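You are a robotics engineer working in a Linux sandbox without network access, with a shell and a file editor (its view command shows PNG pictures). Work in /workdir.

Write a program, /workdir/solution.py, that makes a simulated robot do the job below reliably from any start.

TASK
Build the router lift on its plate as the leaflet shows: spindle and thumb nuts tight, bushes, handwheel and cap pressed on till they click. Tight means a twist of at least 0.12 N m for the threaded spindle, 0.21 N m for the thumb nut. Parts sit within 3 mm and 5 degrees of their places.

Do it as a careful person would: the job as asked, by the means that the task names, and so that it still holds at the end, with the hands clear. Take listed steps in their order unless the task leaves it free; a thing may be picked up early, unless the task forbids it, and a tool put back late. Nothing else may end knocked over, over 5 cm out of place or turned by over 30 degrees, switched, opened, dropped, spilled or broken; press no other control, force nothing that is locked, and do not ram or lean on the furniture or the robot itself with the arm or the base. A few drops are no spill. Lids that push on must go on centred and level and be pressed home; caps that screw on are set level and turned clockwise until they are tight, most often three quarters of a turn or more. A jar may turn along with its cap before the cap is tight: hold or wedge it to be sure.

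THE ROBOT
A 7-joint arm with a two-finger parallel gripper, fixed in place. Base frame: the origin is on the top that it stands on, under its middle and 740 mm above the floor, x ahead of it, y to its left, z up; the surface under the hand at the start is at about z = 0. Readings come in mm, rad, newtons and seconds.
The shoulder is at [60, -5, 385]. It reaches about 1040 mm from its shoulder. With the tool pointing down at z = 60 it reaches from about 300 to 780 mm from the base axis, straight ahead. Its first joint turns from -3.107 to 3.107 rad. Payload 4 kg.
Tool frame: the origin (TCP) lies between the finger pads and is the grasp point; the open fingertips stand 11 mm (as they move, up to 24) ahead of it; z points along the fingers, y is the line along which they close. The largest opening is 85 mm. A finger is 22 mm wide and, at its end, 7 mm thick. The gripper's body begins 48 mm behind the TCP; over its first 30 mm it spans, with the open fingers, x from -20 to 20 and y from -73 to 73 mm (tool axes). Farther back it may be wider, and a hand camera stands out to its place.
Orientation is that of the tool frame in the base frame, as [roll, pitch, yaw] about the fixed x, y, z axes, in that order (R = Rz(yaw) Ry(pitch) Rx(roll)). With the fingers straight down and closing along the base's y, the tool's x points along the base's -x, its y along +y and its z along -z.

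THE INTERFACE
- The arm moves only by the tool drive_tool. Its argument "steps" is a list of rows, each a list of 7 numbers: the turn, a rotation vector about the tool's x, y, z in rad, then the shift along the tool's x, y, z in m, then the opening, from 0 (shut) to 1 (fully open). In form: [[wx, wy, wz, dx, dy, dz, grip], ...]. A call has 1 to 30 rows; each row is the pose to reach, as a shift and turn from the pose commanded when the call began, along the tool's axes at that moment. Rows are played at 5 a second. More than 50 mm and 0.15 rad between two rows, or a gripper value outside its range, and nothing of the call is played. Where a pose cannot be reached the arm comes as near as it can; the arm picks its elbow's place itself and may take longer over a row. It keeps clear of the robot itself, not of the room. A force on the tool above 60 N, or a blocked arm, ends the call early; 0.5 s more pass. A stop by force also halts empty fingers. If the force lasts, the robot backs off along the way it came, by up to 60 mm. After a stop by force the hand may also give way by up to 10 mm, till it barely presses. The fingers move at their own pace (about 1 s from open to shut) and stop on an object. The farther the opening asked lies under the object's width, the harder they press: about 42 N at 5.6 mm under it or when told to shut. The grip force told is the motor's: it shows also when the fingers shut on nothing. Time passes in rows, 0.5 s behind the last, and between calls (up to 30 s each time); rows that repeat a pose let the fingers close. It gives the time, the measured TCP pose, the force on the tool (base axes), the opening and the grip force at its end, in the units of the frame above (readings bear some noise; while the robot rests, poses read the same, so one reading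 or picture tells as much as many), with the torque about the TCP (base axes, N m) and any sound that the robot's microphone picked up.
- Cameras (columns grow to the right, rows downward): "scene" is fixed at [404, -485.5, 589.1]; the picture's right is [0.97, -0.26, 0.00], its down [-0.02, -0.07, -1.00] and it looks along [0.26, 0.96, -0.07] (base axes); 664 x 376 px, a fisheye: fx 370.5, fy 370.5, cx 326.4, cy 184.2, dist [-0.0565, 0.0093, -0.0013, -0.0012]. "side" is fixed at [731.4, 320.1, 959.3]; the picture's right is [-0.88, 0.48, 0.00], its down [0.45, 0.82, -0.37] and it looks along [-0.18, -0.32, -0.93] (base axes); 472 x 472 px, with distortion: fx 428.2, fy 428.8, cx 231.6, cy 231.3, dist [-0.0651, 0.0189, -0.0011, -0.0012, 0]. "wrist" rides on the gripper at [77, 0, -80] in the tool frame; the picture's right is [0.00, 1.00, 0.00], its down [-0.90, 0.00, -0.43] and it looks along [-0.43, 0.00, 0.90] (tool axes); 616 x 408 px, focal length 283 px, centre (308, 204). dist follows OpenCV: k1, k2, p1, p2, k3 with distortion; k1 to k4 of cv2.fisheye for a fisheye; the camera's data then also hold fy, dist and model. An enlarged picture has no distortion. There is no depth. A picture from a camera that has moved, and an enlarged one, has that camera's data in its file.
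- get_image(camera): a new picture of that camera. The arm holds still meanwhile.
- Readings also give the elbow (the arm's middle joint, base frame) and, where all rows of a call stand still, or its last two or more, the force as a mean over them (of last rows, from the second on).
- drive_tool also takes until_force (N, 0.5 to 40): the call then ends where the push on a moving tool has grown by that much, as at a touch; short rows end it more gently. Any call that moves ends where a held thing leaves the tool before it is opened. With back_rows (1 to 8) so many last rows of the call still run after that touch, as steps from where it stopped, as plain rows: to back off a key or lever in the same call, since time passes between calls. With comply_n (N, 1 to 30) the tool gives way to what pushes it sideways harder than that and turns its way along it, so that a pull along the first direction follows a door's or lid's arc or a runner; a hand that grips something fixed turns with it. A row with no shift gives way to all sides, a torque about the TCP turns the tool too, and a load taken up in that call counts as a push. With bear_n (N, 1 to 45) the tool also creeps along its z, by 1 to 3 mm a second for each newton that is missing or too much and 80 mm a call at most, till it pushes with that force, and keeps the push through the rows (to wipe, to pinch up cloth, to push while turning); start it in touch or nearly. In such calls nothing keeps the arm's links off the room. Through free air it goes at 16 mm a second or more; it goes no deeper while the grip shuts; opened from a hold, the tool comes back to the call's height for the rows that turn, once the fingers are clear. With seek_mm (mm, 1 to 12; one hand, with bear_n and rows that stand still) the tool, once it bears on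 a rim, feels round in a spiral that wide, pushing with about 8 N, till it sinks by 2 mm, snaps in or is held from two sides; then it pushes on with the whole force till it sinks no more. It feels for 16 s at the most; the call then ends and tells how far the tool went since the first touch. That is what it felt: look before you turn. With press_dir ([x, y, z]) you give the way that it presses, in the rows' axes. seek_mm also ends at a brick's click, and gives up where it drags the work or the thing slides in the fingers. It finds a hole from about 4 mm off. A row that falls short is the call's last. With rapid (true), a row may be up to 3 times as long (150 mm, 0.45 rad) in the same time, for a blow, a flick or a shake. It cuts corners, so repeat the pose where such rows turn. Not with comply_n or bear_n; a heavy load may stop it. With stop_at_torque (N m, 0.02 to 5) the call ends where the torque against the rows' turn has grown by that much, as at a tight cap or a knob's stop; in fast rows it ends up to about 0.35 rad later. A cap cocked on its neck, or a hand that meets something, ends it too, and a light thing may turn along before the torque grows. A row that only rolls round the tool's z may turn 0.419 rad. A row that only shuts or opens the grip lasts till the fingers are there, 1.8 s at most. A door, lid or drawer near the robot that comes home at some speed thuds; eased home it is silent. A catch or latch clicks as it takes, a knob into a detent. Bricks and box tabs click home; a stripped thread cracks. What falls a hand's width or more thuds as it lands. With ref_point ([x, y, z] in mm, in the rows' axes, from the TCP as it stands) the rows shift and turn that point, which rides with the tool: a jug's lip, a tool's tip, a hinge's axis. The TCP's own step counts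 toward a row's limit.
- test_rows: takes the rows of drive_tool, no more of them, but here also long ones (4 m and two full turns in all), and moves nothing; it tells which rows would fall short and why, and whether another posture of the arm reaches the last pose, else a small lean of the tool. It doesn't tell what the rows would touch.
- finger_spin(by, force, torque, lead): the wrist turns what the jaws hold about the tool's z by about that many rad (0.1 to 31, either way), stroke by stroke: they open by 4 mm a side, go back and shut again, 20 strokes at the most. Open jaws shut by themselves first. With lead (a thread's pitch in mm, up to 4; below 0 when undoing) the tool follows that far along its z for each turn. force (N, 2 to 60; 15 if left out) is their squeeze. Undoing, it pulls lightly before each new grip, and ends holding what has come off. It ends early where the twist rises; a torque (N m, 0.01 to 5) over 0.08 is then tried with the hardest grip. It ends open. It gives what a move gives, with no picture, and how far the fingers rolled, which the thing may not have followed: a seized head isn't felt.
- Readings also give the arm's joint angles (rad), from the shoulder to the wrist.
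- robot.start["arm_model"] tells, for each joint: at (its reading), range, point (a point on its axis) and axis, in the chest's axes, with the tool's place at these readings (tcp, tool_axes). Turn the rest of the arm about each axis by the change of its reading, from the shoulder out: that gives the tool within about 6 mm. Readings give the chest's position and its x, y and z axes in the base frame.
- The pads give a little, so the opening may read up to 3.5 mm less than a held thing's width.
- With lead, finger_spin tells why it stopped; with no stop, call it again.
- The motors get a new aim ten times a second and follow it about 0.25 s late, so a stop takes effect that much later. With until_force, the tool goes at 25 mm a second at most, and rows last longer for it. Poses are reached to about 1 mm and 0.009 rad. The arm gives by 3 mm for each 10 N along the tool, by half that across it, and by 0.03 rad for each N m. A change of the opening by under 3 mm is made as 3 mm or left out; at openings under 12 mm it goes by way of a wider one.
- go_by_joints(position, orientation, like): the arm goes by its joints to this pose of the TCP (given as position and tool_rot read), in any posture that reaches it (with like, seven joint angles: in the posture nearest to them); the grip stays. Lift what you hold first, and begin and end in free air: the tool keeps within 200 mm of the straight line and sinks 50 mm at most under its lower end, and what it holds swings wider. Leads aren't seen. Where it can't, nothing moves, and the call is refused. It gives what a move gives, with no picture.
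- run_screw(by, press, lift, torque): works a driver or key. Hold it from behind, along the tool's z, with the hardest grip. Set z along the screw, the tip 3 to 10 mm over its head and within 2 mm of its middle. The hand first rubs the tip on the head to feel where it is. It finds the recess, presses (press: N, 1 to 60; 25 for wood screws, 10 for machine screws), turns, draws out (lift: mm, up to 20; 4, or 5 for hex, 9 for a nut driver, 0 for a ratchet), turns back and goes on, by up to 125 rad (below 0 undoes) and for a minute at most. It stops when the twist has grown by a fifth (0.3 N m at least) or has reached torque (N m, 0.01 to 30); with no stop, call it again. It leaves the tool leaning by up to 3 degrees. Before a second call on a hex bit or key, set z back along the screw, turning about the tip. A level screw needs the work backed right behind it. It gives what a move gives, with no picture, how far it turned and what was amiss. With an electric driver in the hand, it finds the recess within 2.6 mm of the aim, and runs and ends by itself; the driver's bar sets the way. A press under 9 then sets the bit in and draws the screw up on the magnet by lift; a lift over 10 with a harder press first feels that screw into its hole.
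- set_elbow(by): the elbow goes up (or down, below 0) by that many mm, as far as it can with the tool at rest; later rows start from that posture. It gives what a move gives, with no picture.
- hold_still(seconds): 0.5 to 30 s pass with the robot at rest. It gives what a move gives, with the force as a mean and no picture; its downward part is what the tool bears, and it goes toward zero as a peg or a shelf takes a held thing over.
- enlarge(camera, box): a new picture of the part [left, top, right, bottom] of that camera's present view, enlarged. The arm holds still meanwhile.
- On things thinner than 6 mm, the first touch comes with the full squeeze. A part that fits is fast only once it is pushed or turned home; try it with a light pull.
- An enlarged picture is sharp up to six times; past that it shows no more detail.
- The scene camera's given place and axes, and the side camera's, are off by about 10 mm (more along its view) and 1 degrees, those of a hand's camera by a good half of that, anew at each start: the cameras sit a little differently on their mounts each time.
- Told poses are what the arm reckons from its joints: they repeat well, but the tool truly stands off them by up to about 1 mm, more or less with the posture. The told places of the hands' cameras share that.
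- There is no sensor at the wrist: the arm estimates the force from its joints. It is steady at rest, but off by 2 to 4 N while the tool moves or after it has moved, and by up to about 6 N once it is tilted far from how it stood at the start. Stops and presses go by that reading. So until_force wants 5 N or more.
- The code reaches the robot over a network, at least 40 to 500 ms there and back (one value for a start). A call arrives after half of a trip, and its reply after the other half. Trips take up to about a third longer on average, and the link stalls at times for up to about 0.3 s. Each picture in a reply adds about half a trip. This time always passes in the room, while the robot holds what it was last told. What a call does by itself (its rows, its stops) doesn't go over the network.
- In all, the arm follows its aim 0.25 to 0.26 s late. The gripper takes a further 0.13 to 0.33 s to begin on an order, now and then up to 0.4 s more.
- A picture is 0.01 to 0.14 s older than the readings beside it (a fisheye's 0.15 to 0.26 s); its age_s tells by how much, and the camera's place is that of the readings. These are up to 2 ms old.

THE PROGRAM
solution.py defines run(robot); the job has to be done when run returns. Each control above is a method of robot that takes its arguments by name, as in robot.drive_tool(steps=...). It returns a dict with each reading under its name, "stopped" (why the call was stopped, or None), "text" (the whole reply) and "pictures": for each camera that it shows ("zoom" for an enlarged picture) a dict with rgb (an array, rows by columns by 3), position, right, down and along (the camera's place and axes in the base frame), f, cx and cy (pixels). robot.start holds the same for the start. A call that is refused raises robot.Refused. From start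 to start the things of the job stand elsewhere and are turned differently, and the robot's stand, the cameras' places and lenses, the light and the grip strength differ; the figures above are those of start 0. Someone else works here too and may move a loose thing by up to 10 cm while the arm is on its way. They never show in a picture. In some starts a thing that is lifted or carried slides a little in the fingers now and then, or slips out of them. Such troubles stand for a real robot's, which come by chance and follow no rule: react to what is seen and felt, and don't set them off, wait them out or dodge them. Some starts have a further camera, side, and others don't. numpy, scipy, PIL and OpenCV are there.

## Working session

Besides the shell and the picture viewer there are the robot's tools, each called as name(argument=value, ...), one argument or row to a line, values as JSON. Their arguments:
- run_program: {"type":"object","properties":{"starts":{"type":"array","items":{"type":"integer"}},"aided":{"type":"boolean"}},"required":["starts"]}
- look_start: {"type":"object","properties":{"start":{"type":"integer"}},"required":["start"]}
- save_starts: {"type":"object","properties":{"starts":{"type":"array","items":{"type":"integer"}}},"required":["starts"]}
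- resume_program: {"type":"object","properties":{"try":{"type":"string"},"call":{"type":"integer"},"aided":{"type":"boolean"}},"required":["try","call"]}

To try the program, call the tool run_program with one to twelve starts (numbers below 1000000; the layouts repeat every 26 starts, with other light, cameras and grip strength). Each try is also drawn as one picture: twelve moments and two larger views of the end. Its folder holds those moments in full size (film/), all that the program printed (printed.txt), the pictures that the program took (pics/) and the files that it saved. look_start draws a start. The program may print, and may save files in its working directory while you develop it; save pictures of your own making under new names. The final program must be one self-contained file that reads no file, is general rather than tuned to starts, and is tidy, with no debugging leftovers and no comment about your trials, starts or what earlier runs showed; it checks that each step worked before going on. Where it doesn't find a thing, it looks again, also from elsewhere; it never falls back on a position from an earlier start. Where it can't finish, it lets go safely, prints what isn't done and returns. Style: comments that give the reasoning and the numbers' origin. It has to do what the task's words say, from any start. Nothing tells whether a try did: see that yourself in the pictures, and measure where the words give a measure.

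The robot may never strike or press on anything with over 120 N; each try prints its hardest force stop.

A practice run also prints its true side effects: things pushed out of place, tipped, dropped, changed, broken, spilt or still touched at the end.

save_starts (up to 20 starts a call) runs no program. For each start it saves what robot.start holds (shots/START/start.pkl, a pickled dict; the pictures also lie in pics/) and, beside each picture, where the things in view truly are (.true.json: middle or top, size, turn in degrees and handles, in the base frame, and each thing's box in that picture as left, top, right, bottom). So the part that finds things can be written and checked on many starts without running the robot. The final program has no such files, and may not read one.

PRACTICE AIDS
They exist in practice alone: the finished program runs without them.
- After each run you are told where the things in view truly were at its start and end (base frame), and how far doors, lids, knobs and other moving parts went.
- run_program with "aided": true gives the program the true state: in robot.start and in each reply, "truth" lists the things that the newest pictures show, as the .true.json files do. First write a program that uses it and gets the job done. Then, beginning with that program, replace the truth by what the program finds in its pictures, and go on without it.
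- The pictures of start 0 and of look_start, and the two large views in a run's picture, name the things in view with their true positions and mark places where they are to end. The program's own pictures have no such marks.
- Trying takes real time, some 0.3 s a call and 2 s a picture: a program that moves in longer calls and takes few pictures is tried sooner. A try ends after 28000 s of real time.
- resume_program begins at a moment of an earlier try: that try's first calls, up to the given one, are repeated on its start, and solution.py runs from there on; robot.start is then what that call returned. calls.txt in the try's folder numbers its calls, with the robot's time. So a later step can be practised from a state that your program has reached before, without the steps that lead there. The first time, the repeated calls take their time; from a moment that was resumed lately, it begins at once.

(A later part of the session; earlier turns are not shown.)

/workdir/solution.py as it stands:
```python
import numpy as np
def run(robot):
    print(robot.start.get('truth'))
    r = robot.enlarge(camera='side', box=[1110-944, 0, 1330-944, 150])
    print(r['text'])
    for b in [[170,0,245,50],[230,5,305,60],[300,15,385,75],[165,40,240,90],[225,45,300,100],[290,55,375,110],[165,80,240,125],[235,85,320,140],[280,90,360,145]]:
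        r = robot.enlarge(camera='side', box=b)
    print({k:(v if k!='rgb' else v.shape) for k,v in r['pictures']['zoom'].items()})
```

run_program(
  starts=[2],
  aided=true,
)

```text
start 2: the program ran to its end; ended at 5 s after 10 calls; force stops 0; side effects: none; picture: runs/002_start2/film.png
truly, at the start (base frame, mm): lift carriage middle [693.0, -134.0, 31.0], turned 135.0 degrees; lift bridge middle [612.0, 159.0, 33.0], turned 135.0 degrees; thrust bearing middle [711.0, 4.0, 26.0], turned 135.0 degrees; brass collar middle [753.0, 46.0, 29.0], turned 135.0 degrees; scale ring middle [491.0, 308.0, 24.0], turned 135.0 degrees; guide rod middle [339.0, 163.0, 79.0], turned 135.0 degrees; rubber buffer middle [760.0, -46.0, 24.0], turned 135.0 degrees; pillar tube middle [389.0, 212.0, 74.0], turned 135.0 degrees; pillar washer middle [435.0, 258.0, 33.0], turned 135.0 degrees; guide rod middle [297.0, 205.0, 79.0], turned 135.0 degrees; rubber buffer middle [810.0, -95.0, 24.0], turned 135.0 degrees; pillar tube middle [346.0, 255.0, 74.0], turned 135.0 degrees; pillar washer middle [392.0, 301.0, 33.0], turned 135.0 degrees; threaded spindle middle [254.0, 248.0, 92.0], turned 135.0 degrees; handwheel middle [438.0, 361.0, 37.0], turned 135.0 degrees; hub cap middle [385.0, 414.0, 28.0], turned 135.0 degrees
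truly, at the end (base frame, mm): lift carriage middle [693.0, -134.0, 31.0], turned 135.0 degrees; lift bridge middle [612.0, 159.0, 33.0], turned 135.0 degrees; thrust bearing middle [711.0, 4.0, 26.0], turned 135.0 degrees; brass collar middle [753.0, 46.0, 29.0], turned 135.0 degrees; scale ring middle [491.0, 308.0, 24.0], turned 135.0 degrees; guide rod middle [339.0, 163.0, 79.0], turned 135.0 degrees; rubber buffer middle [760.0, -46.0, 24.0], turned 135.0 degrees; pillar tube middle [389.0, 212.0, 74.0], turned 135.0 degrees; pillar washer middle [435.0, 258.0, 33.0], turned 135.0 degrees; guide rod middle [297.0, 205.0, 79.0], turned 135.0 degrees; rubber buffer middle [810.0, -95.0, 24.0], turned 135.0 degrees; pillar tube middle [346.0, 255.0, 74.0], turned 135.0 degrees; pillar washer middle [392.0, 301.0, 33.0], turned 135.0 degrees; threaded spindle middle [254.0, 248.0, 92.0], turned 135.0 degrees; handwheel middle [438.0, 361.0, 37.0], turned 135.0 degrees; hub cap middle [385.0, 414.0, 28.0], turned 135.0 degrees
'centre': [693.0, -134.0, 31.0], 'size': [166.0, 121.0, 22.0], 'yaw': 135.0, 'tilt': 0, 'foot_top_z': [20.0, 42.0]}, {'name': 'lift bridge', 'centre': [612.0, 159.0, 33.0], 'size': [240.0, 32.0, 10.0], 'yaw': 135.0, 'tilt': 0, 'foot_top_z': [28.0, 38.0]}, {'name': 'thrust bearing', 'centre': [711.0, 4.0, 26.0], 'size': [26.0, 26.0, 12.0], 'yaw': 135.0, 'tilt': 0, 'foot_top_z': [20.0, 32.0]}, {'name': 'brass collar', 'centre': [753.0, 46.0, 29.0], 'size': [24.0, 24.0, 18.0], 'yaw': 135.0, 'tilt': 0, 'foot_top_z': [20.0, 38.0]}, {'name': 'scale ring', 'centre': [491.0, 308.0, 24.0], 'size': [40.0, 40.0, 9.0], 'yaw': 135.0, 'tilt': 0, 'foot_top_z': [20.0, 29.0]}, {'name': 'guide rod', 'centre': [339.0, 163.0, 79.0], 'size': [12.0, 12.0, 118.0],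 'yaw': 135.0, 'tilt': 0, 'foot_top_z': [20.0, 138.0]}, {'name': 'rubber buffer', 'centre': [760.0, -46.0, 24.0], 'size': [40.0, 40.0, 8.0], 'yaw': 135.0, 'tilt': 0, 'foot_top_z': [20.0, 28.0]}, {'name': 'pillar tube', 'centre': [389.0, 212.0, 74.0], 'size': [18.0, 18.0, 108.0], 'yaw': 135.0, 'tilt': 0, 'foot_top_z': [20.0, 128.0]}, {'name': 'pillar washer', 'centre': [435.0, 258.0, 33.0], 'size': [22.0, 22.0, 3.0], 'yaw': 135.0, 'tilt': 0, 'foot_top_z': [32.0, 35.0]}, {'name': 'guide rod', 'centre': [297.0, 205.0, 79.0], 'size': [12.0, 12.0, 118.0], 'yaw': 135.0, 'tilt': 0, 'foot_top_z': [20.0, 138.0]}, {'name': 'rubber buffer', 'centre': [810.0, -95.0, 24.0], 'size': [40.0, 40.0, 8.0], 'yaw': 135.0, 'tilt': 0, 'foot_top_z': [20.0, 28.0]}, {'name': 'pillar tube', 'centre': [346.0, 255.0, 74.0], 'size': [18.0, 18.0, 108.0], 'yaw': 135.0, 'tilt': 0, 'foot_top_z': [20.0, 128.0]}, {'name': 'pillar washer', 'centre': [392.0, 301.0, 33.0], 'size': [22.0, 22.0, 3.0], 'yaw': 135.0, 'tilt': 0, 'foot_top_z': [32.0, 35.0]}, {'name': 'threaded spindle', 'centre': [254.0, 248.0, 92.0], 'size': [12.0, 12.0, 145.0], 'yaw': 135.0, 'tilt': 0, 'foot_top_z': [20.0, 165.0]}, {'name': 'handwheel', 'centre': [438.0, 361.0, 37.0], 'size': [56.0, 56.0, 35.0], 'yaw': 135.0, 'tilt': 0, 'foot_top_z': [20.0, 55.0]}, {'name': 'hub cap', 'centre': [385.0, 414.0, 28.0], 'size': [26.0, 26.0, 16.0], 'yaw': 135.0, 'tilt': 0, 'foot_top_z': [20.0, 36.0]}]
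2.10 times; it has an f, cx and cy of its own
{'position': array([ 639. ,  298.6, 1027.1]), 'right': array([-0.9081,  0.4186,  0.    ]), 'down': array([ 0.4145,  0.8992, -0.14  ]), 'along': array([-0.0586, -0.1271, -0.9902]), 'f': 2553.9, 'cx': -281.5, 'cy': 899.7, 'age_s': 0.038, 'rgb': (472, 472, 3)}
```

```bash
cd /workdir; ls -R runs/002_start2 | head -60; cat runs/002_start2/calls.txt; cd runs/002_start2/pics; python3 -c "
import cv2, glob, numpy as np
fs=sorted(glob.glob('*zoom*.png'));print(fs)
ims=[cv2.imread(f) for f in fs];print([i.shape for i in ims])
cv2.imwrite('/workdir/tmp/leaf.png',np.vstack([np.hstack(ims[1+i*3:4+i*3]) for i in range(3)]))
"
```

```text
runs/002_start2:
calls.txt
film
film.png
pics
printed.txt
solution.py

runs/002_start2/film:
00_0s.png
01_0s.png
02_0s.png
03_5s.png
04_5s.png
05_5s.png
06_5s.png
07_5s.png
08_5s.png
09_5s.png
10_5s.png
11_5s.png

runs/002_start2/pics:
000_scene.json
000_scene.png
000_side.json
000_side.png
000_wrist.json
000_wrist.png
001_zoom.json
001_zoom.png
002_zoom.json
002_zoom.png
003_zoom.json
003_zoom.png
004_zoom.json
004_zoom.png
005_zoom.json
005_zoom.png
006_zoom.json
006_zoom.png
007_zoom.json
007_zoom.png
008_zoom.json
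008_zoom.png
009_zoom.json
009_zoom.png
010_zoom.json
010_zoom.png
1 0.2 s enlarge
2 0.8 s enlarge
3 1.3 s enlarge
4 1.9 s enlarge
5 2.4 s enlarge
6 2.9 s enlarge
7 3.4 s enlarge
8 4.0 s enlarge
9 4.5 s enlarge
10 5.0 s enlarge
['001_zoom.png', '002_zoom.png', '003_zoom.png', '004_zoom.png', '005_zoom.png', '006_zoom.png', '007_zoom.png', '008_zoom.png', '009_zoom.png', '010_zoom.png']
[(472, 472, 3), (472, 472, 3), (472, 472, 3), (472, 472, 3), (472, 472, 3), (472, 472, 3), (472, 472, 3), (472, 472, 3), (472, 472, 3), (472, 472, 3)]
```

View /workdir/tmp/leaf.png

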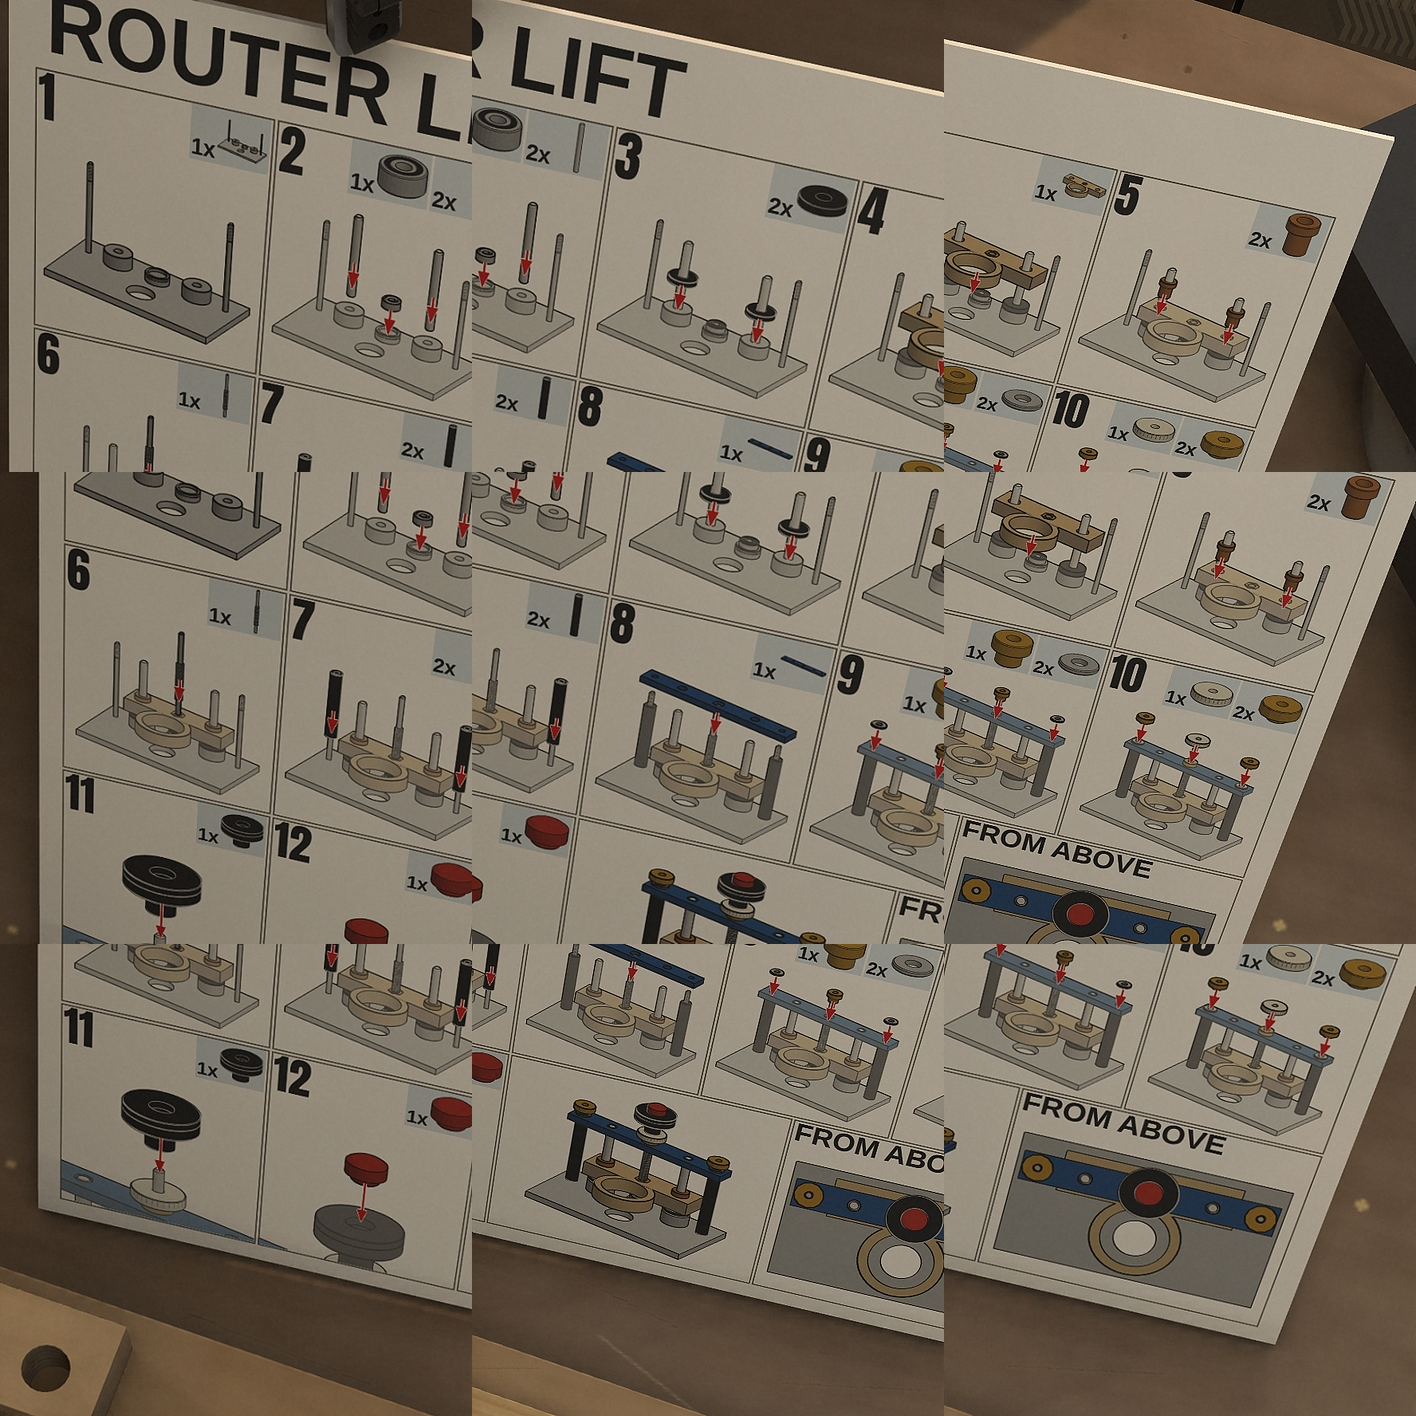

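View /workdir/runs/002_start2/film.png

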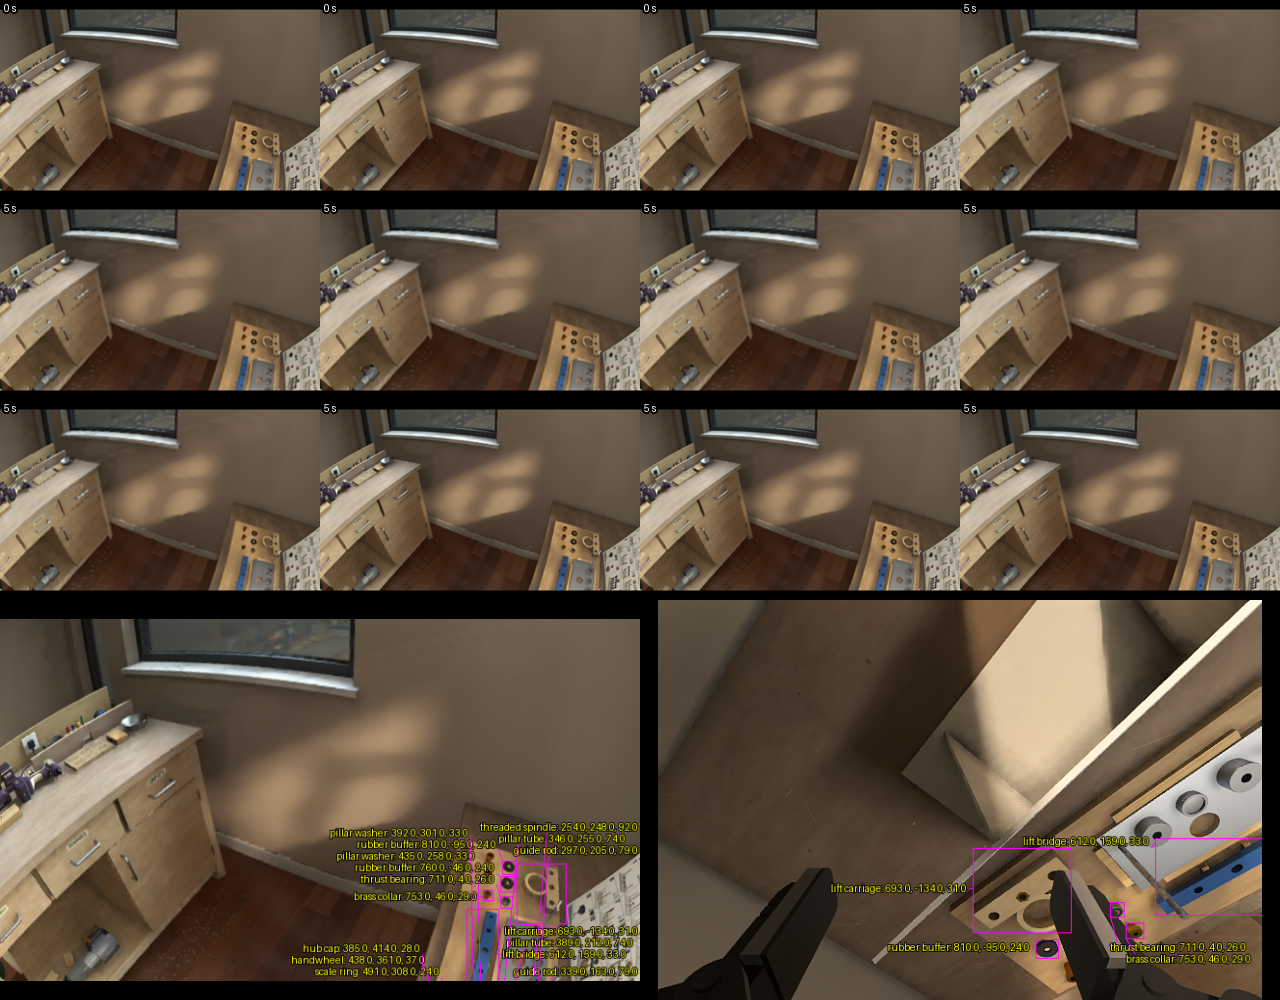

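```bash
mkdir -p /workdir/dev; cd /workdir/dev; cat > lib0.py <<'EOF'
import numpy as np, pickle, time
from scipy.spatial.transform import Rotation as Rot
LOG=[]
def rpy2R(a): return Rot.from_euler('xyz',a).as_matrix()
def down(yaw, tilt=0.0):
    """tool pointing down, tool x at yaw; tilt>0 turns the fingers toward tool +x"""
    c,s=np.cos(yaw),np.sin(yaw)
    R=np.array([[c,s,0],[s,-c,0],[0,0,-1.]])
    return R@Rot.from_rotvec([0,tilt,0]).as_matrix()
class Arm:
    def __init__(s,robot):
        s.robot=robot; s.r=robot.start; s.grip=s.r['grip_width']/85.
        s.grip=min(1,s.grip)
    @property
    def p(s): return np.array(s.r['position'],float)
    @property
    def R(s): return rpy2R(s.r['tool_rot'])
    def call(s,name,**kw):
        r=getattr(s.robot,name)(**kw)
        if 'position' in r: s.r=r
        return r
    def move(s,p,R=None,grip=None,step=45,ang=0.14,hold=0,**kw):
        if R is None: R=s.R
        if grip is not None: s.grip=grip
        while True:
            d=s.R.T@(np.array(p,float)-s.p); w=Rot.from_matrix(s.R.T@R).as_rotvec()
            n=max(1,int(np.ceil(max(np.linalg.norm(d)/step,np.linalg.norm(w)/ang))))
            rows=[[*map(float,w*i/n),*map(float,d*i/n/1000),float(s.grip)] for i in range(1,n+1)]
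            if n+hold<=30:
                return s.call('drive_tool',steps=rows+[rows[-1]]*hold,**kw)
            r=s.call('drive_tool',steps=rows[:28],**kw)
            if r['stopped']: return r
    def snap(s,tag,box=None):
        r=s.robot.get_image(camera='wrist') if box is None else s.robot.enlarge(camera='wrist',box=box)
        pic=r['pictures']['wrist' if box is None else 'zoom']
        LOG.append(dict(tag=tag,pic=pic,p=s.p,R=s.R,box=box,r={k:v for k,v in r.items() if k!='pictures'}))
        return pic
def save(): pickle.dump(LOG,open('log.pkl','wb'))
EOF
cat > e1.py <<'EOF'
def run(robot):
    a=Arm(robot)
    b=[t for t in robot.start['truth'] if t['name']=='lift bridge'][0]
    o=np.array([*b['centre'][:2],0]); y=np.radians(b['yaw'])
    K=Rot.from_rotvec([0,0,y]).as_matrix()
    W=lambda u,v,z:o+K@[u,v,z]
    t=time.time()
    r=a.move(a.p+[0,0,150]); print(r['text'],list(r['pictures']),list(r), time.time()-t)
    R=down(y-np.pi/2)
    r=a.call('go_by_joints',position=[float(x) for x in W(0,60,450)],orientation=[float(x) for x in Rot.from_matrix(R).as_euler('xyz')],like=[0,0.5,0,1.4,0,1.2,0]); print(r['text'])
    a.snap('top')
    print(LOG[-1]['r'])
    for (u,v,z,yaw,tilt) in [(0,60,260,-90,0),(0,120,220,-90,0),(-250,40,200,-90,0),(-250,120,200,-90,0),(250,20,200,-90,0),(250,120,250,-90,0),(0,100,250,-180,0),(0,100,250,0,0),(0,-40,170,-90,-35),(-250,-100,110,-90,-35),(250,-120,130,-90,-35)]:
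        p=W(u,v,z);R=down(y+np.radians(yaw),np.radians(tilt))
        a.move([*a.p[:2],max(a.p[2],260)])
        a.move([*p[:2],max(p[2],260)],R)
        r=a.move(p,R,hold=2)
        print((u,v,z,yaw,tilt),a.p-p,Rot.from_matrix(a.R.T@R).as_rotvec().round(4),r['joint angles'],r['ft_force'],r['stopped'])
        r=a.move(p,R,hold=2)
        print('   again',a.p-p,Rot.from_matrix(a.R.T@R).as_rotvec().round(4))
        a.snap(str((u,v,z,yaw,tilt)))
        for bx in [[100,0,408,204],[208,0,516,204],[154,102,462,306]]:
            a.snap('z',bx)
    save()
EOF
cat lib0.py e1.py > ../solution.py
```

```text
(no output)
```

run_program(
  starts=[0],
  aided=true,
)

```text
start 0: the program ran to its end; ended at 103 s after 91 calls; force stops 0; side effects: none; picture: runs/003_start0/film.png
truly, at the start (base frame, mm): lift carriage middle [657.0, -241.0, 31.0], turned 135.0 degrees; lift bridge middle [576.0, 53.0, 33.0], turned 135.0 degrees; thrust bearing middle [675.0, -102.0, 26.0], turned 135.0 degrees; brass collar middle [718.0, -60.0, 29.0], turned 135.0 degrees; scale ring middle [456.0, 202.0, 24.0], turned 135.0 degrees; guide rod middle [304.0, 57.0, 79.0], turned 135.0 degrees; rubber buffer middle [725.0, -152.0, 24.0], turned 135.0 degrees; pillar tube middle [354.0, 106.0, 74.0], turned 135.0 degrees; pillar washer middle [399.0, 152.0, 33.0], turned 135.0 degrees; guide rod middle [262.0, 99.0, 79.0], turned 135.0 degrees; rubber buffer middle [774.0, -201.0, 24.0], turned 135.0 degrees; pillar tube middle [311.0, 149.0, 74.0], turned 135.0 degrees; pillar washer middle [357.0, 195.0, 33.0], turned 135.0 degrees; threaded spindle middle [219.0, 142.0, 92.0], turned 135.0 degrees; handwheel middle [403.0, 255.0, 37.0], turned 135.0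 degrees; hub cap middle [350.0, 308.0, 28.0], turned 135.0 degrees
truly, at the end (base frame, mm): lift carriage middle [657.0, -241.0, 31.0], turned 135.0 degrees; lift bridge middle [576.0, 53.0, 33.0], turned 135.0 degrees; thrust bearing middle [675.0, -102.0, 26.0], turned 135.0 degrees; brass collar middle [718.0, -60.0, 29.0], turned 135.0 degrees; scale ring middle [456.0, 202.0, 24.0], turned 135.0 degrees; guide rod middle [304.0, 57.0, 79.0], turned 135.0 degrees; rubber buffer middle [725.0, -152.0, 24.0], turned 135.0 degrees; pillar tube middle [354.0, 106.0, 74.0], turned 135.0 degrees; pillar washer middle [399.0, 152.0, 33.0], turned 135.0 degrees; guide rod middle [262.0, 99.0, 79.0], turned 135.0 degrees; rubber buffer middle [774.0, -201.0, 24.0], turned 135.0 degrees; pillar tube middle [311.0, 149.0, 74.0], turned 135.0 degrees; pillar washer middle [357.0, 195.0, 33.0], turned 135.0 degrees; threaded spindle middle [219.0, 142.0, 92.0], turned 135.0 degrees; handwheel middle [403.0, 255.0, 37.0], turned 135.0 degrees; hub cap middle [350.0, 308.0, 28.0], turned 135.0 degrees
       ] [0.0016 0.003  0.0006] [-0.286, 0.588, -0.48, 1.623, 0.312, 1.009, 0.49] [0.7, 0.2, -0.3] None
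   again [ 0.32640687 -0.07359313  0.3       ] [-0.0016 -0.003  -0.0004]
(0, 120, 220, -90, 0) [-0.24718626 -0.24718626 -0.2       ] [ 0.0046  0.007  -0.0004] [-0.384, 0.571, -0.456, 1.817, 0.337, 0.833, 0.546] [-0.2, 0.6, 1.2] None
   again [ 0.05281374  0.75281374 -0.1       ] [-0.0016 -0.002   0.0006]
(-250, 40, 200, -90, 0) [-0.69242405 -1.03903346  0.9       ] [0.0066 0.002  0.0016] [-0.342, 1.124, -0.41, 0.689, 0.382, 1.374, 0.866] [0.4, -0.5, 0.1] None
   again [ 0.50757595 -0.13903346 -0.3       ] [-0.0066 -0.002   0.0016]
(-250, 120, 200, -90, 0) [-0.12388155  0.12950904  0.6       ] [0.0066 0.005  0.0036] [-0.485, 1.011, -0.405, 0.951, 0.37, 1.236, 0.925] [0.6, 0.7, 0.6] None
   again [-0.02388155 -0.17049096 -0.6       ] [-0.0056  0.001   0.0036]
(250, 20, 200, -90, 0) [ 0.61883092 -0.13455967 -0.2       ] [-0.0006 -0.005   0.0016] [0.241, 0.539, -0.473, 1.983, 0.37, 0.7, -0.154] [1.3, -0.1, -0.3] None
   again [ 0.21883092  0.06544033 -0.2       ] [0.0056 0.002  0.0016]
(250, 120, 250, -90, 0) [-0.07049096  0.97611845  0.2       ] [-0.0016  0.005   0.0016] [0.044, 0.262, -0.564, 2.197, 0.206, 0.74, 0.04] [-1.2, -0.8, 0.8] None
   again [ 0.32950904 -0.12388155  0.1       ] [ 0.0056  0.001  -0.0074]
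(0, 100, 250, -180, 0) [0.01067812 0.71067812 0.8       ] [ 0.0036 -0.002   0.0034] [-0.098, 0.497, -0.087, 1.744, 0.058, 0.904, -0.796] [-0.2, -0.2, 1.6] None
   again [ 0.11067812 -0.28932188 -0.5       ] [ 0.0036 -0.002   0.0034]
(0, 100, 250, 0, 0) [-0.38932188  0.11067812 -0.2       ] [-0.0036 -0.005  -0.0052] [-0.609, 0.684, -0.906, 1.721, 0.607, 1.049, 1.845] [0.2, -0.3, 1.3] None
   again [ 0.41067812 -0.18932188  0.        ] [0.0016 0.003  0.0028]
(0, -40, 170, -90, -35) [-0.08427125 -0.88427125 -0.2       ] [0.0022 0.0031 0.0054] [0.236, 1.274, -0.253, 0.6, 0.494, 1.854, 0.408] [0.4, -2.6, 1.6] None
   again [ 0.21572875 -0.08427125 -0.3       ] [ 0.0043  0.0002 -0.0061]
(-250, -100, 110, -90, -35) [-189.48737342  112.26601718  139.4       ] [ 0.0187 -0.0208 -0.003 ] [0.333, 1.272, 0.534, 0.328, -0.12, 2.042, 0.716] [0.3, -1.8, 2.0] None
   again [-183.38737342  107.56601718  132.3       ] [ 0.0187 -0.0208 -0.003 ]
(250, -120, 130, -90, -35) [0.52388155 0.27049096 0.        ] [ 0.0014 -0.0039 -0.0003] [0.73, 1.318, 0.216, 0.6, -0.112, 1.833, 0.183] [0.3, 0.2, 0.6] None
   again [0.62388155 0.17049096 0.1       ] [ 0.0014 -0.0059 -0.0003]
```

```bash
cd /workdir/runs; ls; cat 003*/printed.txt; ls 003*/ 003*/pics | head -30
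```

```text
002_start2
003_start0
time_s: 1.6
position: [528.3, -195.0, 419.5]
tool_rot: [-3.142, 0.002, 3.141]
ft_force: [-1.0, -0.5, -0.4]
torque: [0.13, -0.13, 0.03]
grip_width: 85.2
gripper_force: 0.0
joint angles: [-0.026, 0.522, 0.665, 1.203, -0.314, 1.517, -2.499]
elbow: [272.9, -12.2, 748.1]
joints allow a turn about the tool's z of: [1.047, -6.283]
chest position: [0.1, 0.1, 384.7]
chest axes: [[1.0, 0.0, 0.0], [0.0, 1.0, 0.0], [0.0, 0.0, 1.0]] [] ['stopped', 'text', 'time_s', 'position', 'tool_rot', 'ft_force', 'torque', 'grip_width', 'gripper_force', 'joint angles', 'elbow', "joints allow a turn about the tool's z of", 'chest position', 'chest axes', 'truth', 'pictures'] 0.7844610214233398
time_s: 11.5
position: [533.4, 11.1, 449.8]
tool_rot: [3.138, -0.002, 0.786]
ft_force: [0.2, -1.8, -0.1]
torque: [0.2, -0.28, 0.09]
grip_width: 85.2
gripper_force: 0.1
joint angles: [-0.288, 0.435, -0.515, 1.22, 0.211, 1.536, 0.592]
elbow: [224.9, -54.8, 767.9]
chest position: [0.1, 0.1, 384.7]
chest axes: [[1.0, 0.0, 0.0], [0.0, 1.0, 0.0], [0.0, 0.0, 1.0]]
{'stopped': None, 'text': 'taken', 'taken': '', 'truth': [{'name': 'lift carriage', 'centre': [657.0, -241.0, 31.0], 'size': [166.0, 121.0, 22.0], 'yaw': 135.0, 'tilt': 0, 'foot_top_z': [20.0, 42.0]}, {'name': 'lift bridge', 'centre': [576.0, 53.0, 33.0], 'size': [240.0, 32.0, 10.0], 'yaw': 135.0, 'tilt': 0, 'foot_top_z': [28.0, 38.0]}, {'name': 'thrust bearing', 'centre': [675.0, -102.0, 26.0], 'size': [26.0, 26.0, 12.0], 'yaw': 135.0, 'tilt': 0, 'foot_top_z': [20.0, 32.0]}, {'name': 'brass collar', 'centre': [718.0, -60.0, 29.0], 'size': [24.0, 24.0, 18.0], 'yaw': 135.0, 'tilt': 0, 'foot_top_z': [20.0, 38.0]}, {'name': 'scale ring', 'centre': [456.0, 202.0, 24.0], 'size': [40.0, 40.0, 9.0], 'yaw': 135.0, 'tilt': 0, 'foot_top_z':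 [20.0, 29.0]}, {'name': 'guide rod', 'centre': [304.0, 57.0, 79.0], 'size': [12.0, 12.0, 118.0], 'yaw': 135.0, 'tilt': 0, 'foot_top_z': [20.0, 138.0]}, {'name': 'rubber buffer', 'centre': [725.0, -152.0, 24.0], 'size': [40.0, 40.0, 8.0], 'yaw': 135.0, 'tilt': 0, 'foot_top_z': [20.0, 28.0]}, {'name': 'pillar tube', 'centre': [354.0, 106.0, 74.0], 'size': [18.0, 18.0, 108.0], 'yaw': 135.0, 'tilt': 0, 'foot_top_z': [20.0, 128.0]}, {'name': 'pillar washer', 'centre': [399.0, 152.0, 33.0], 'size': [22.0, 22.0, 3.0], 'yaw': 135.0, 'tilt': 0, 'foot_top_z': [32.0, 35.0]}, {'name': 'guide rod', 'centre': [262.0, 99.0, 79.0], 'size': [12.0, 12.0, 118.0], 'yaw': 135.0, 'tilt': 0, 'foot_top_z': [20.0, 138.0]}, {'name': 'rubber buffer', 'centre': [774.0, -201.0, 24.0], 'size': [40.0, 40.0, 8.0], 'yaw': 135.0, 'tilt': 0, 'foot_top_z': [20.0, 28.0]}, {'name': 'pillar tube', 'centre': [311.0, 149.0, 74.0], 'size': [18.0, 18.0, 108.0], 'yaw': 135.0, 'tilt': 0, 'foot_top_z': [20.0, 128.0]}, {'name': 'pillar washer', 'centre': [357.0, 195.0, 33.0], 'size': [22.0, 22.0, 3.0], 'yaw': 135.0, 'tilt': 0, 'foot_top_z': [32.0, 35.0]}, {'name': 'threaded spindle', 'centre': [219.0, 142.0, 92.0], 'size': [12.0, 12.0, 145.0], 'yaw': 135.0, 'tilt': 0, 'foot_top_z': [20.0, 165.0]}, {'name': 'handwheel', 'centre': [403.0, 255.0, 37.0], 'size': [56.0, 56.0, 35.0], 'yaw': 135.0, 'tilt': 0, 'foot_top_z': [20.0, 55.0]}, {'name': 'hub cap', 'centre': [350.0, 308.0, 28.0], 'size': [26.0, 26.0, 16.0], 'yaw': 135.0, 'tilt': 0, 'foot_top_z': [20.0, 36.0]}]}
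(0, 60, 260, -90, 0) [-0.67359313  0.22640687  0.4       ] [0.0016 0.003  0.0006] [-0.286, 0.588, -0.48, 1.623, 0.312, 1.009, 0.49] [0.7, 0.2, -0.3] None
   again [ 0.32640687 -0.07359313  0.3       ] [-0.0016 -0.003  -0.0004]
(0, 120, 220, -90, 0) [-0.24718626 -0.24718626 -0.2       ] [ 0.0046  0.007  -0.0004] [-0.384, 0.571, -0.456, 1.817, 0.337, 0.833, 0.546] [-0.2, 0.6, 1.2] None
   again [ 0.05281374  0.75281374 -0.1       ] [-0.0016 -0.002   0.0006]
(-250, 40, 200, -90, 0) [-0.69242405 -1.03903346  0.9       ] [0.0066 0.002  0.0016] [-0.342, 1.124, -0.41, 0.689, 0.382, 1.374, 0.866] [0.4, -0.5, 0.1] None
   again [ 0.50757595 -0.13903346 -0.3       ] [-0.0066 -0.002   0.0016]
(-250, 120, 200, -90, 0) [-0.12388155  0.12950904  0.6       ] [0.0066 0.005  0.0036] [-0.485, 1.011, -0.405, 0.951, 0.37, 1.236, 0.925] [0.6, 0.7, 0.6] None
   again [-0.02388155 -0.17049096 -0.6       ] [-0.0056  0.001   0.0036]
(250, 20, 200, -90, 0) [ 0.61883092 -0.13455967 -0.2       ] [-0.0006 -0.005   0.0016] [0.241, 0.539, -0.473, 1.983, 0.37, 0.7, -0.154] [1.3, -0.1, -0.3] None
   again [ 0.21883092  0.06544033 -0.2       ] [0.0056 0.002  0.0016]
(250, 120, 250, -90, 0) [-0.07049096  0.97611845  0.2       ] [-0.0016  0.005   0.0016] [0.044, 0.262, -0.564, 2.197, 0.206, 0.74, 0.04] [-1.2, -0.8, 0.8] None
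   again [ 0.32950904 -0.12388155  0.1       ] [ 0.0056  0.001  -0.0074]
(0, 100, 250, -180, 0) [0.01067812 0.71067812 0.8       ] [ 0.0036 -0.002   0.0034] [-0.098, 0.497, -0.087, 1.744, 0.058, 0.904, -0.796] [-0.2, -0.2, 1.6] None
   again [ 0.11067812 -0.28932188 -0.5       ] [ 0.0036 -0.002   0.0034]
(0, 100, 250, 0, 0) [-0.38932188  0.11067812 -0.2       ] [-0.0036 -0.005  -0.0052] [-0.609, 0.684, -0.906, 1.721, 0.607, 1.049, 1.845] [0.2, -0.3, 1.3] None
   again [ 0.41067812 -0.18932188  0.        ] [0.0016 0.003  0.0028]
(0, -40, 170, -90, -35) [-0.08427125 -0.88427125 -0.2       ] [0.0022 0.0031 0.0054] [0.236, 1.274, -0.253, 0.6, 0.494, 1.854, 0.408] [0.4, -2.6, 1.6] None
   again [ 0.21572875 -0.08427125 -0.3       ] [ 0.0043  0.0002 -0.0061]
(-250, -100, 110, -90, -35) [-189.48737342  112.26601718  139.4       ] [ 0.0187 -0.0208 -0.003 ] [0.333, 1.272, 0.534, 0.328, -0.12, 2.042, 0.716] [0.3, -1.8, 2.0] None
   again [-183.38737342  107.56601718  132.3       ] [ 0.0187 -0.0208 -0.003 ]
(250, -120, 130, -90, -35) [0.52388155 0.27049096 0.        ] [ 0.0014 -0.0039 -0.0003] [0.73, 1.318, 0.216, 0.6, -0.112, 1.833, 0.183] [0.3, 0.2, 0.6] None
   again [0.62388155 0.17049096 0.1       ] [ 0.0014 -0.0059 -0.0003]
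003_start0/:
calls.txt
film
film.png
log.pkl
pics
printed.txt
solution.py

003_start0/pics:
000_scene.json
000_scene.png
000_side.json
000_side.png
000_wrist.json
000_wrist.png
004_wrist.json
004_wrist.png
010_wrist.json
010_wrist.png
011_zoom.json
011_zoom.png
012_zoom.json
012_zoom.png
013_zoom.json
013_zoom.png
019_wrist.json
019_wrist.png
020_zoom.json
020_zoom.png
```

```bash
cd /workdir; cat > dev/mont.py <<'EOF'
import cv2, numpy as np, pickle, sys
def mont(ims, cols, out, scale=1.0, labels=None):
    ims=[cv2.resize(i,None,fx=scale,fy=scale,interpolation=cv2.INTER_AREA if scale<1 else cv2.INTER_CUBIC) if scale!=1 else i.copy() for i in ims]
    h=max(i.shape[0] for i in ims); w=max(i.shape[1] for i in ims)
    rows=(len(ims)+cols-1)//cols
    M=np.zeros((rows*h,cols*w,3),np.uint8)
    for k,i in enumerate(ims):
        i=np.ascontiguousarray(i[...,::-1])
        if labels: cv2.putText(i,str(labels[k]),(4,14),cv2.FONT_HERSHEY_SIMPLEX,0.45,(0,255,0),1,cv2.LINE_AA)
        M[k//cols*h:k//cols*h+i.shape[0],k%cols*w:k%cols*w+i.shape[1]]=i
    cv2.imwrite(out,M)
EOF
python3 -c "
import sys; sys.path.insert(0,'dev')
from mont import *
L=pickle.load(open('runs/003_start0/log.pkl','rb'))
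W=[l for l in L if l['box'] is None]
mont([l['pic']['rgb'] for l in W],3,'tmp/m.png',labels=[l['tag'] for l in W])
print([l['pic']['rgb'].shape for l in L[:5]])
print({k:v for k,v in L[2]['pic'].items() if k!='rgb'},L[2]['r']['text'])
"
```

```text
[(408, 616, 3), (408, 616, 3), (408, 616, 3), (408, 616, 3), (408, 616, 3)]
{'position': array([588.6,  64.4, 340. ]), 'right': array([ 0.7069, -0.7073, -0.0034]), 'down': array([-0.6385, -0.6401,  0.4272]), 'along': array([-0.3044, -0.2997, -0.9041]), 'f': 566.2, 'cx': 416.0, 'cy': 408.0, 'age_s': 0.051} 2.00 times; it has an f, cx and cy of its own
```

View /workdir/tmp/m.png

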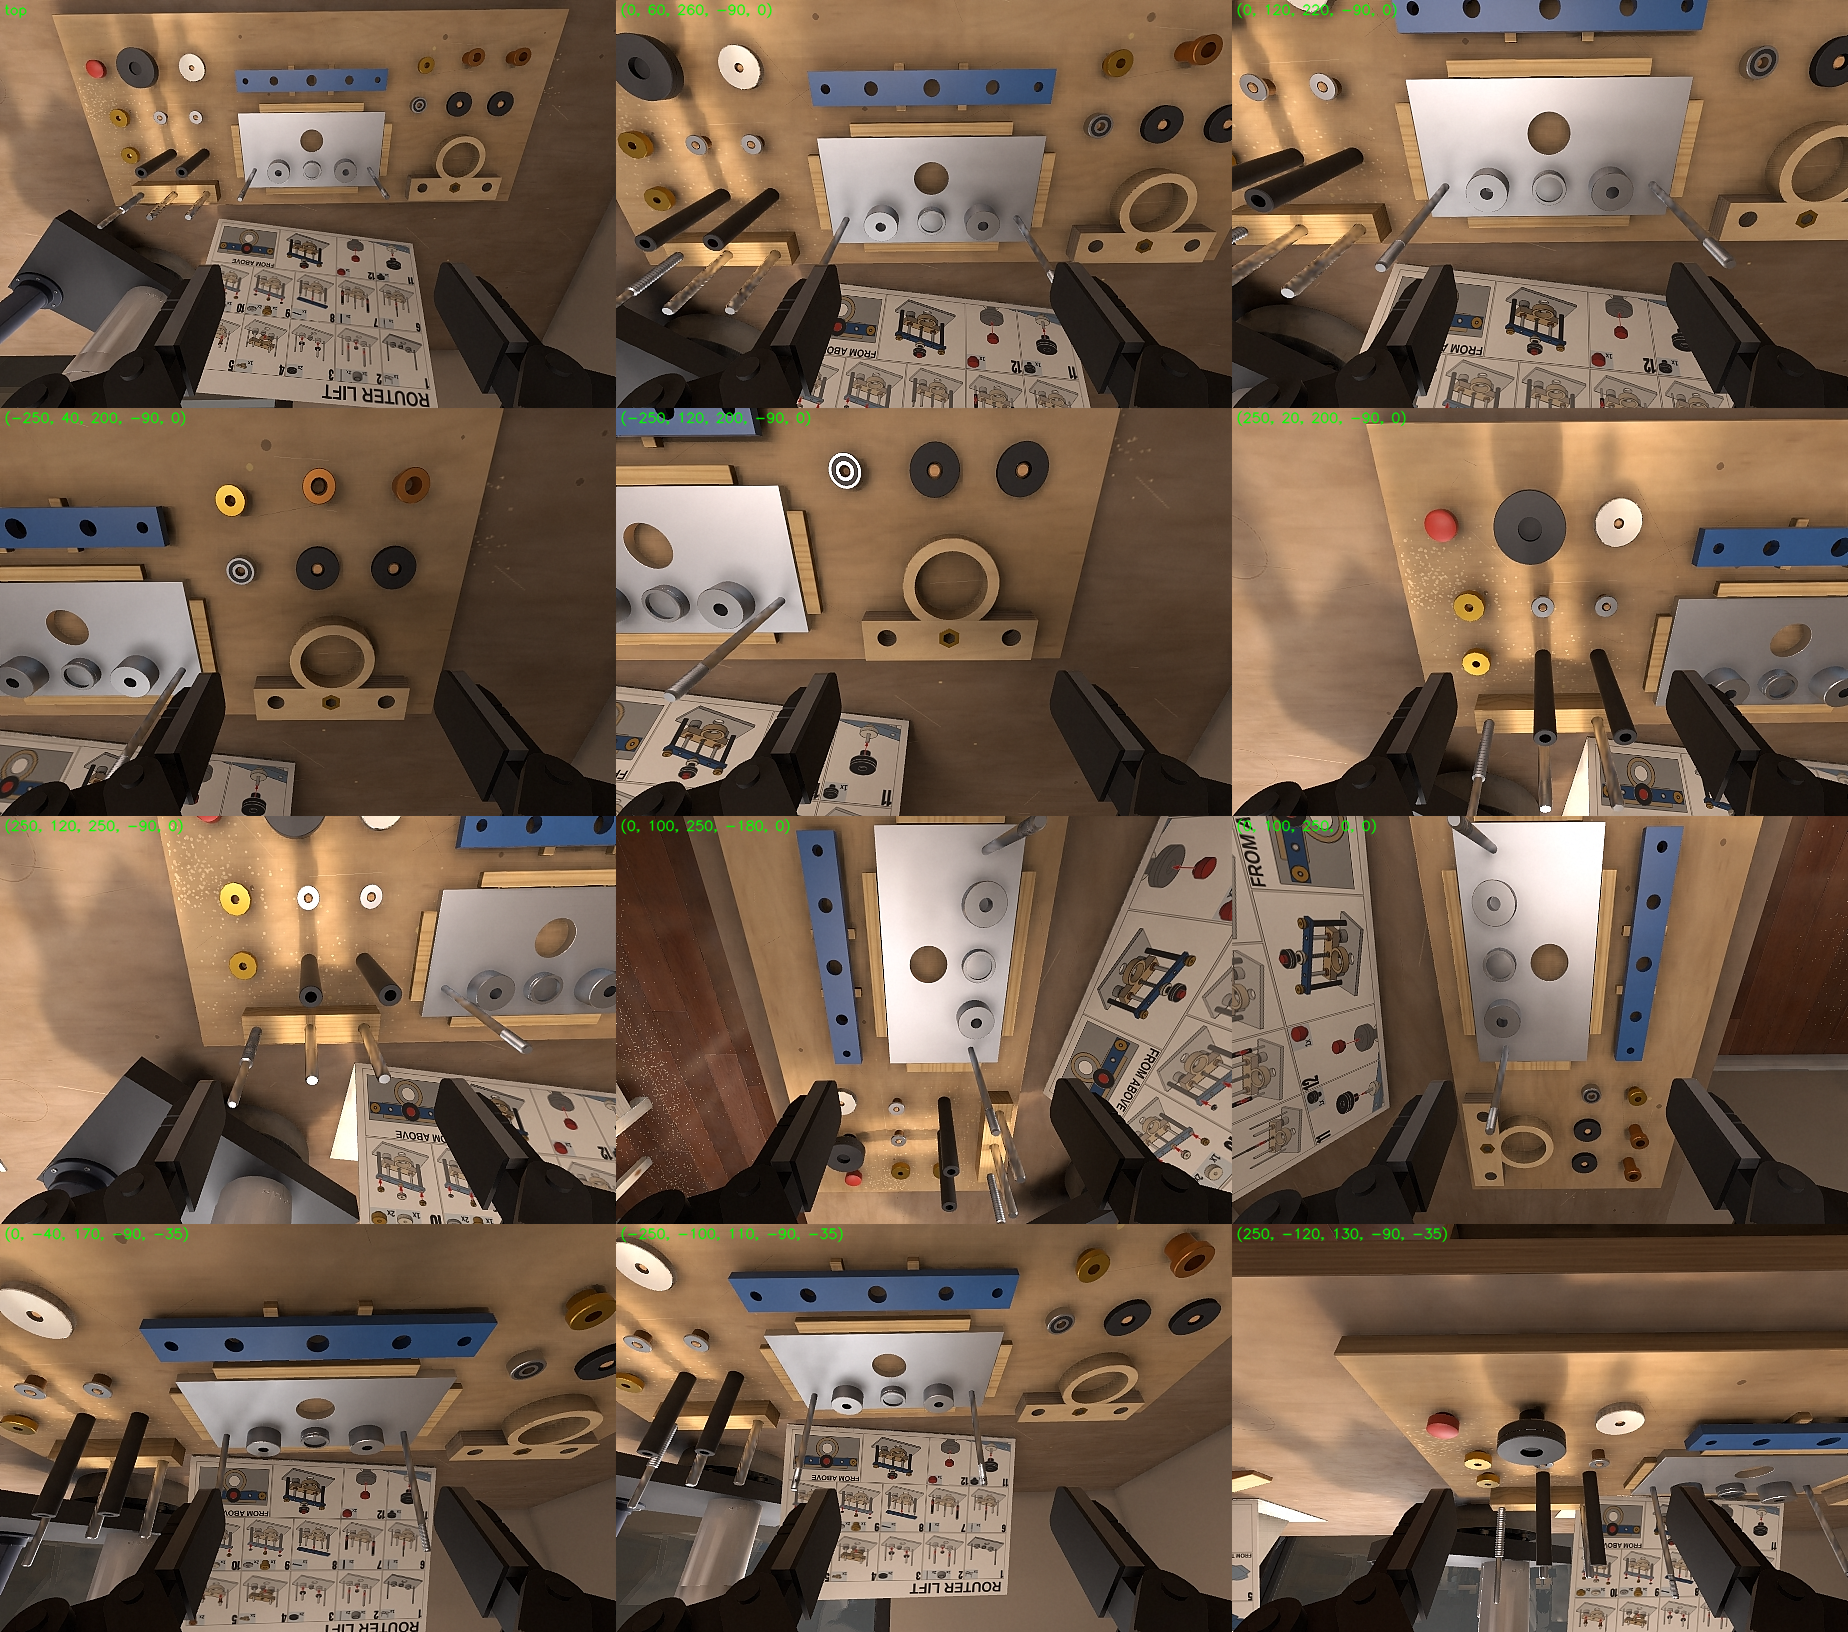

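```bash
cd /workdir/dev; cat >> lib0.py <<'EOF'
def camera(a):
    R=a.R; p=a.p
    c=p+R@[77,0,-80]; al=R@[-0.4296,0,0.903]; ri=R@[0,1,0]; dn=np.cross(al,ri)
    return c,ri,dn,al
def zoom_at(a,tag,P,half=None,z=6):
    c,ri,dn,al=camera(a); d=np.array(P)-c
    u=308+283*(d@ri)/(d@al); v=204+283*(d@dn)/(d@al)
    if half: z=min(6,204/(283*half/(d@al)))
    w,h=616/z,408/z
    l=int(np.clip(u-w/2,0,616-w-1)); t=int(np.clip(v-h/2,0,408-h-1))
    return a.snap(tag,[l,t,int(l+w+.999),int(t+h+.5)])
EOF
cat > e2.py <<'EOF'
def run(robot):
    a=Arm(robot)
    b=[t for t in robot.start['truth'] if t['name']=='lift bridge'][0]
    o=np.array([*b['centre'][:2],0]); y=np.radians(b['yaw'])
    K=Rot.from_rotvec([0,0,y]).as_matrix()
    W=lambda u,v,z:o+K@[u,v,z]
    r=a.move(a.p+[0,0,150])
    R=down(y-np.pi/2)
    r=a.call('go_by_joints',position=[float(x) for x in W(0,60,450)],orientation=[float(x) for x in Rot.from_matrix(R).as_euler('xyz')],like=[0,0.5,0,1.4,0,1.2,0])
    def go(u,v,z,yaw,tilt):
        p=W(u,v,z);R=down(y+np.radians(yaw),np.radians(tilt))
        a.move([*a.p[:2],max(a.p[2],260)])
        a.move([*p[:2],max(p[2],260)],R)
        r=a.move(p,R,hold=2)
        print((u,v,z,yaw,tilt),(a.p-p).round(1),r['joint angles'],r['stopped'])
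        a.snap(str((u,v,z,yaw,tilt)))
    def Z(n,u,v,z,h=25): zoom_at(a,n,W(u,v,z),h)
    go(0,160,190,-90,0)
    Z('boss',60,150,45);Z('cup',0,150,35);Z('boss',-60,150,45);Z('bridge',0,0,38,30);Z('hole',0,100,28,30)
    go(-250,90,110,-90,0)
    Z('bearing',-180,40,28);Z('collar',-180,-20,30);Z('bush',-250,-20,35);Z('bush',-320,-20,35);Z('buffer',-250,40,25);Z('carr',-265,185,40,30);Z('carr',-205,185,40,30)
    go(265,60,180,-90,0)
    Z('scale',190,-20,28);Z('wheel',265,-20,50,35);Z('cap',340,-20,35);Z('washer',195,55,35);Z('nut',330,55,30);Z('nut',330,120,30);Z('tube',255,120,128);Z('rod',255,190,138);Z('spindle',315,190,150,40)
    go(260,-80,100,-90,-35)
    Z('scale',190,-20,28);Z('wheel',265,-20,40,35);Z('cap',340,-20,30);Z('washer',195,55,28);Z('nut',330,55,30);Z('tube',255,120,128);Z('rod',255,190,138);Z('spindle',315,190,130,45);Z('spindle',315,190,70,45);Z('stud',105,150,140,30);Z('boss',60,150,40,30);Z('bridge',90,0,30,30)
    go(-150,-30,100,-180,-25)
    Z('bridge',-100,0,30,30);Z('boss',-60,150,40,30);Z('cup',0,150,35,30)
    go(-130,10,90,0,-35)
    Z('bearing',-180,40,28);Z('collar',-180,-20,30);Z('bush',-250,-20,35);Z('buffer',-250,40,25);Z('carr',-265,150,30,60)
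    save()
EOF
sed -i 's/go(-130,10,90,0,-35)/go(-200,10,100,0,-35)/' e2.py
cat lib0.py e2.py > ../solution.py
```

```text
(no output)
```

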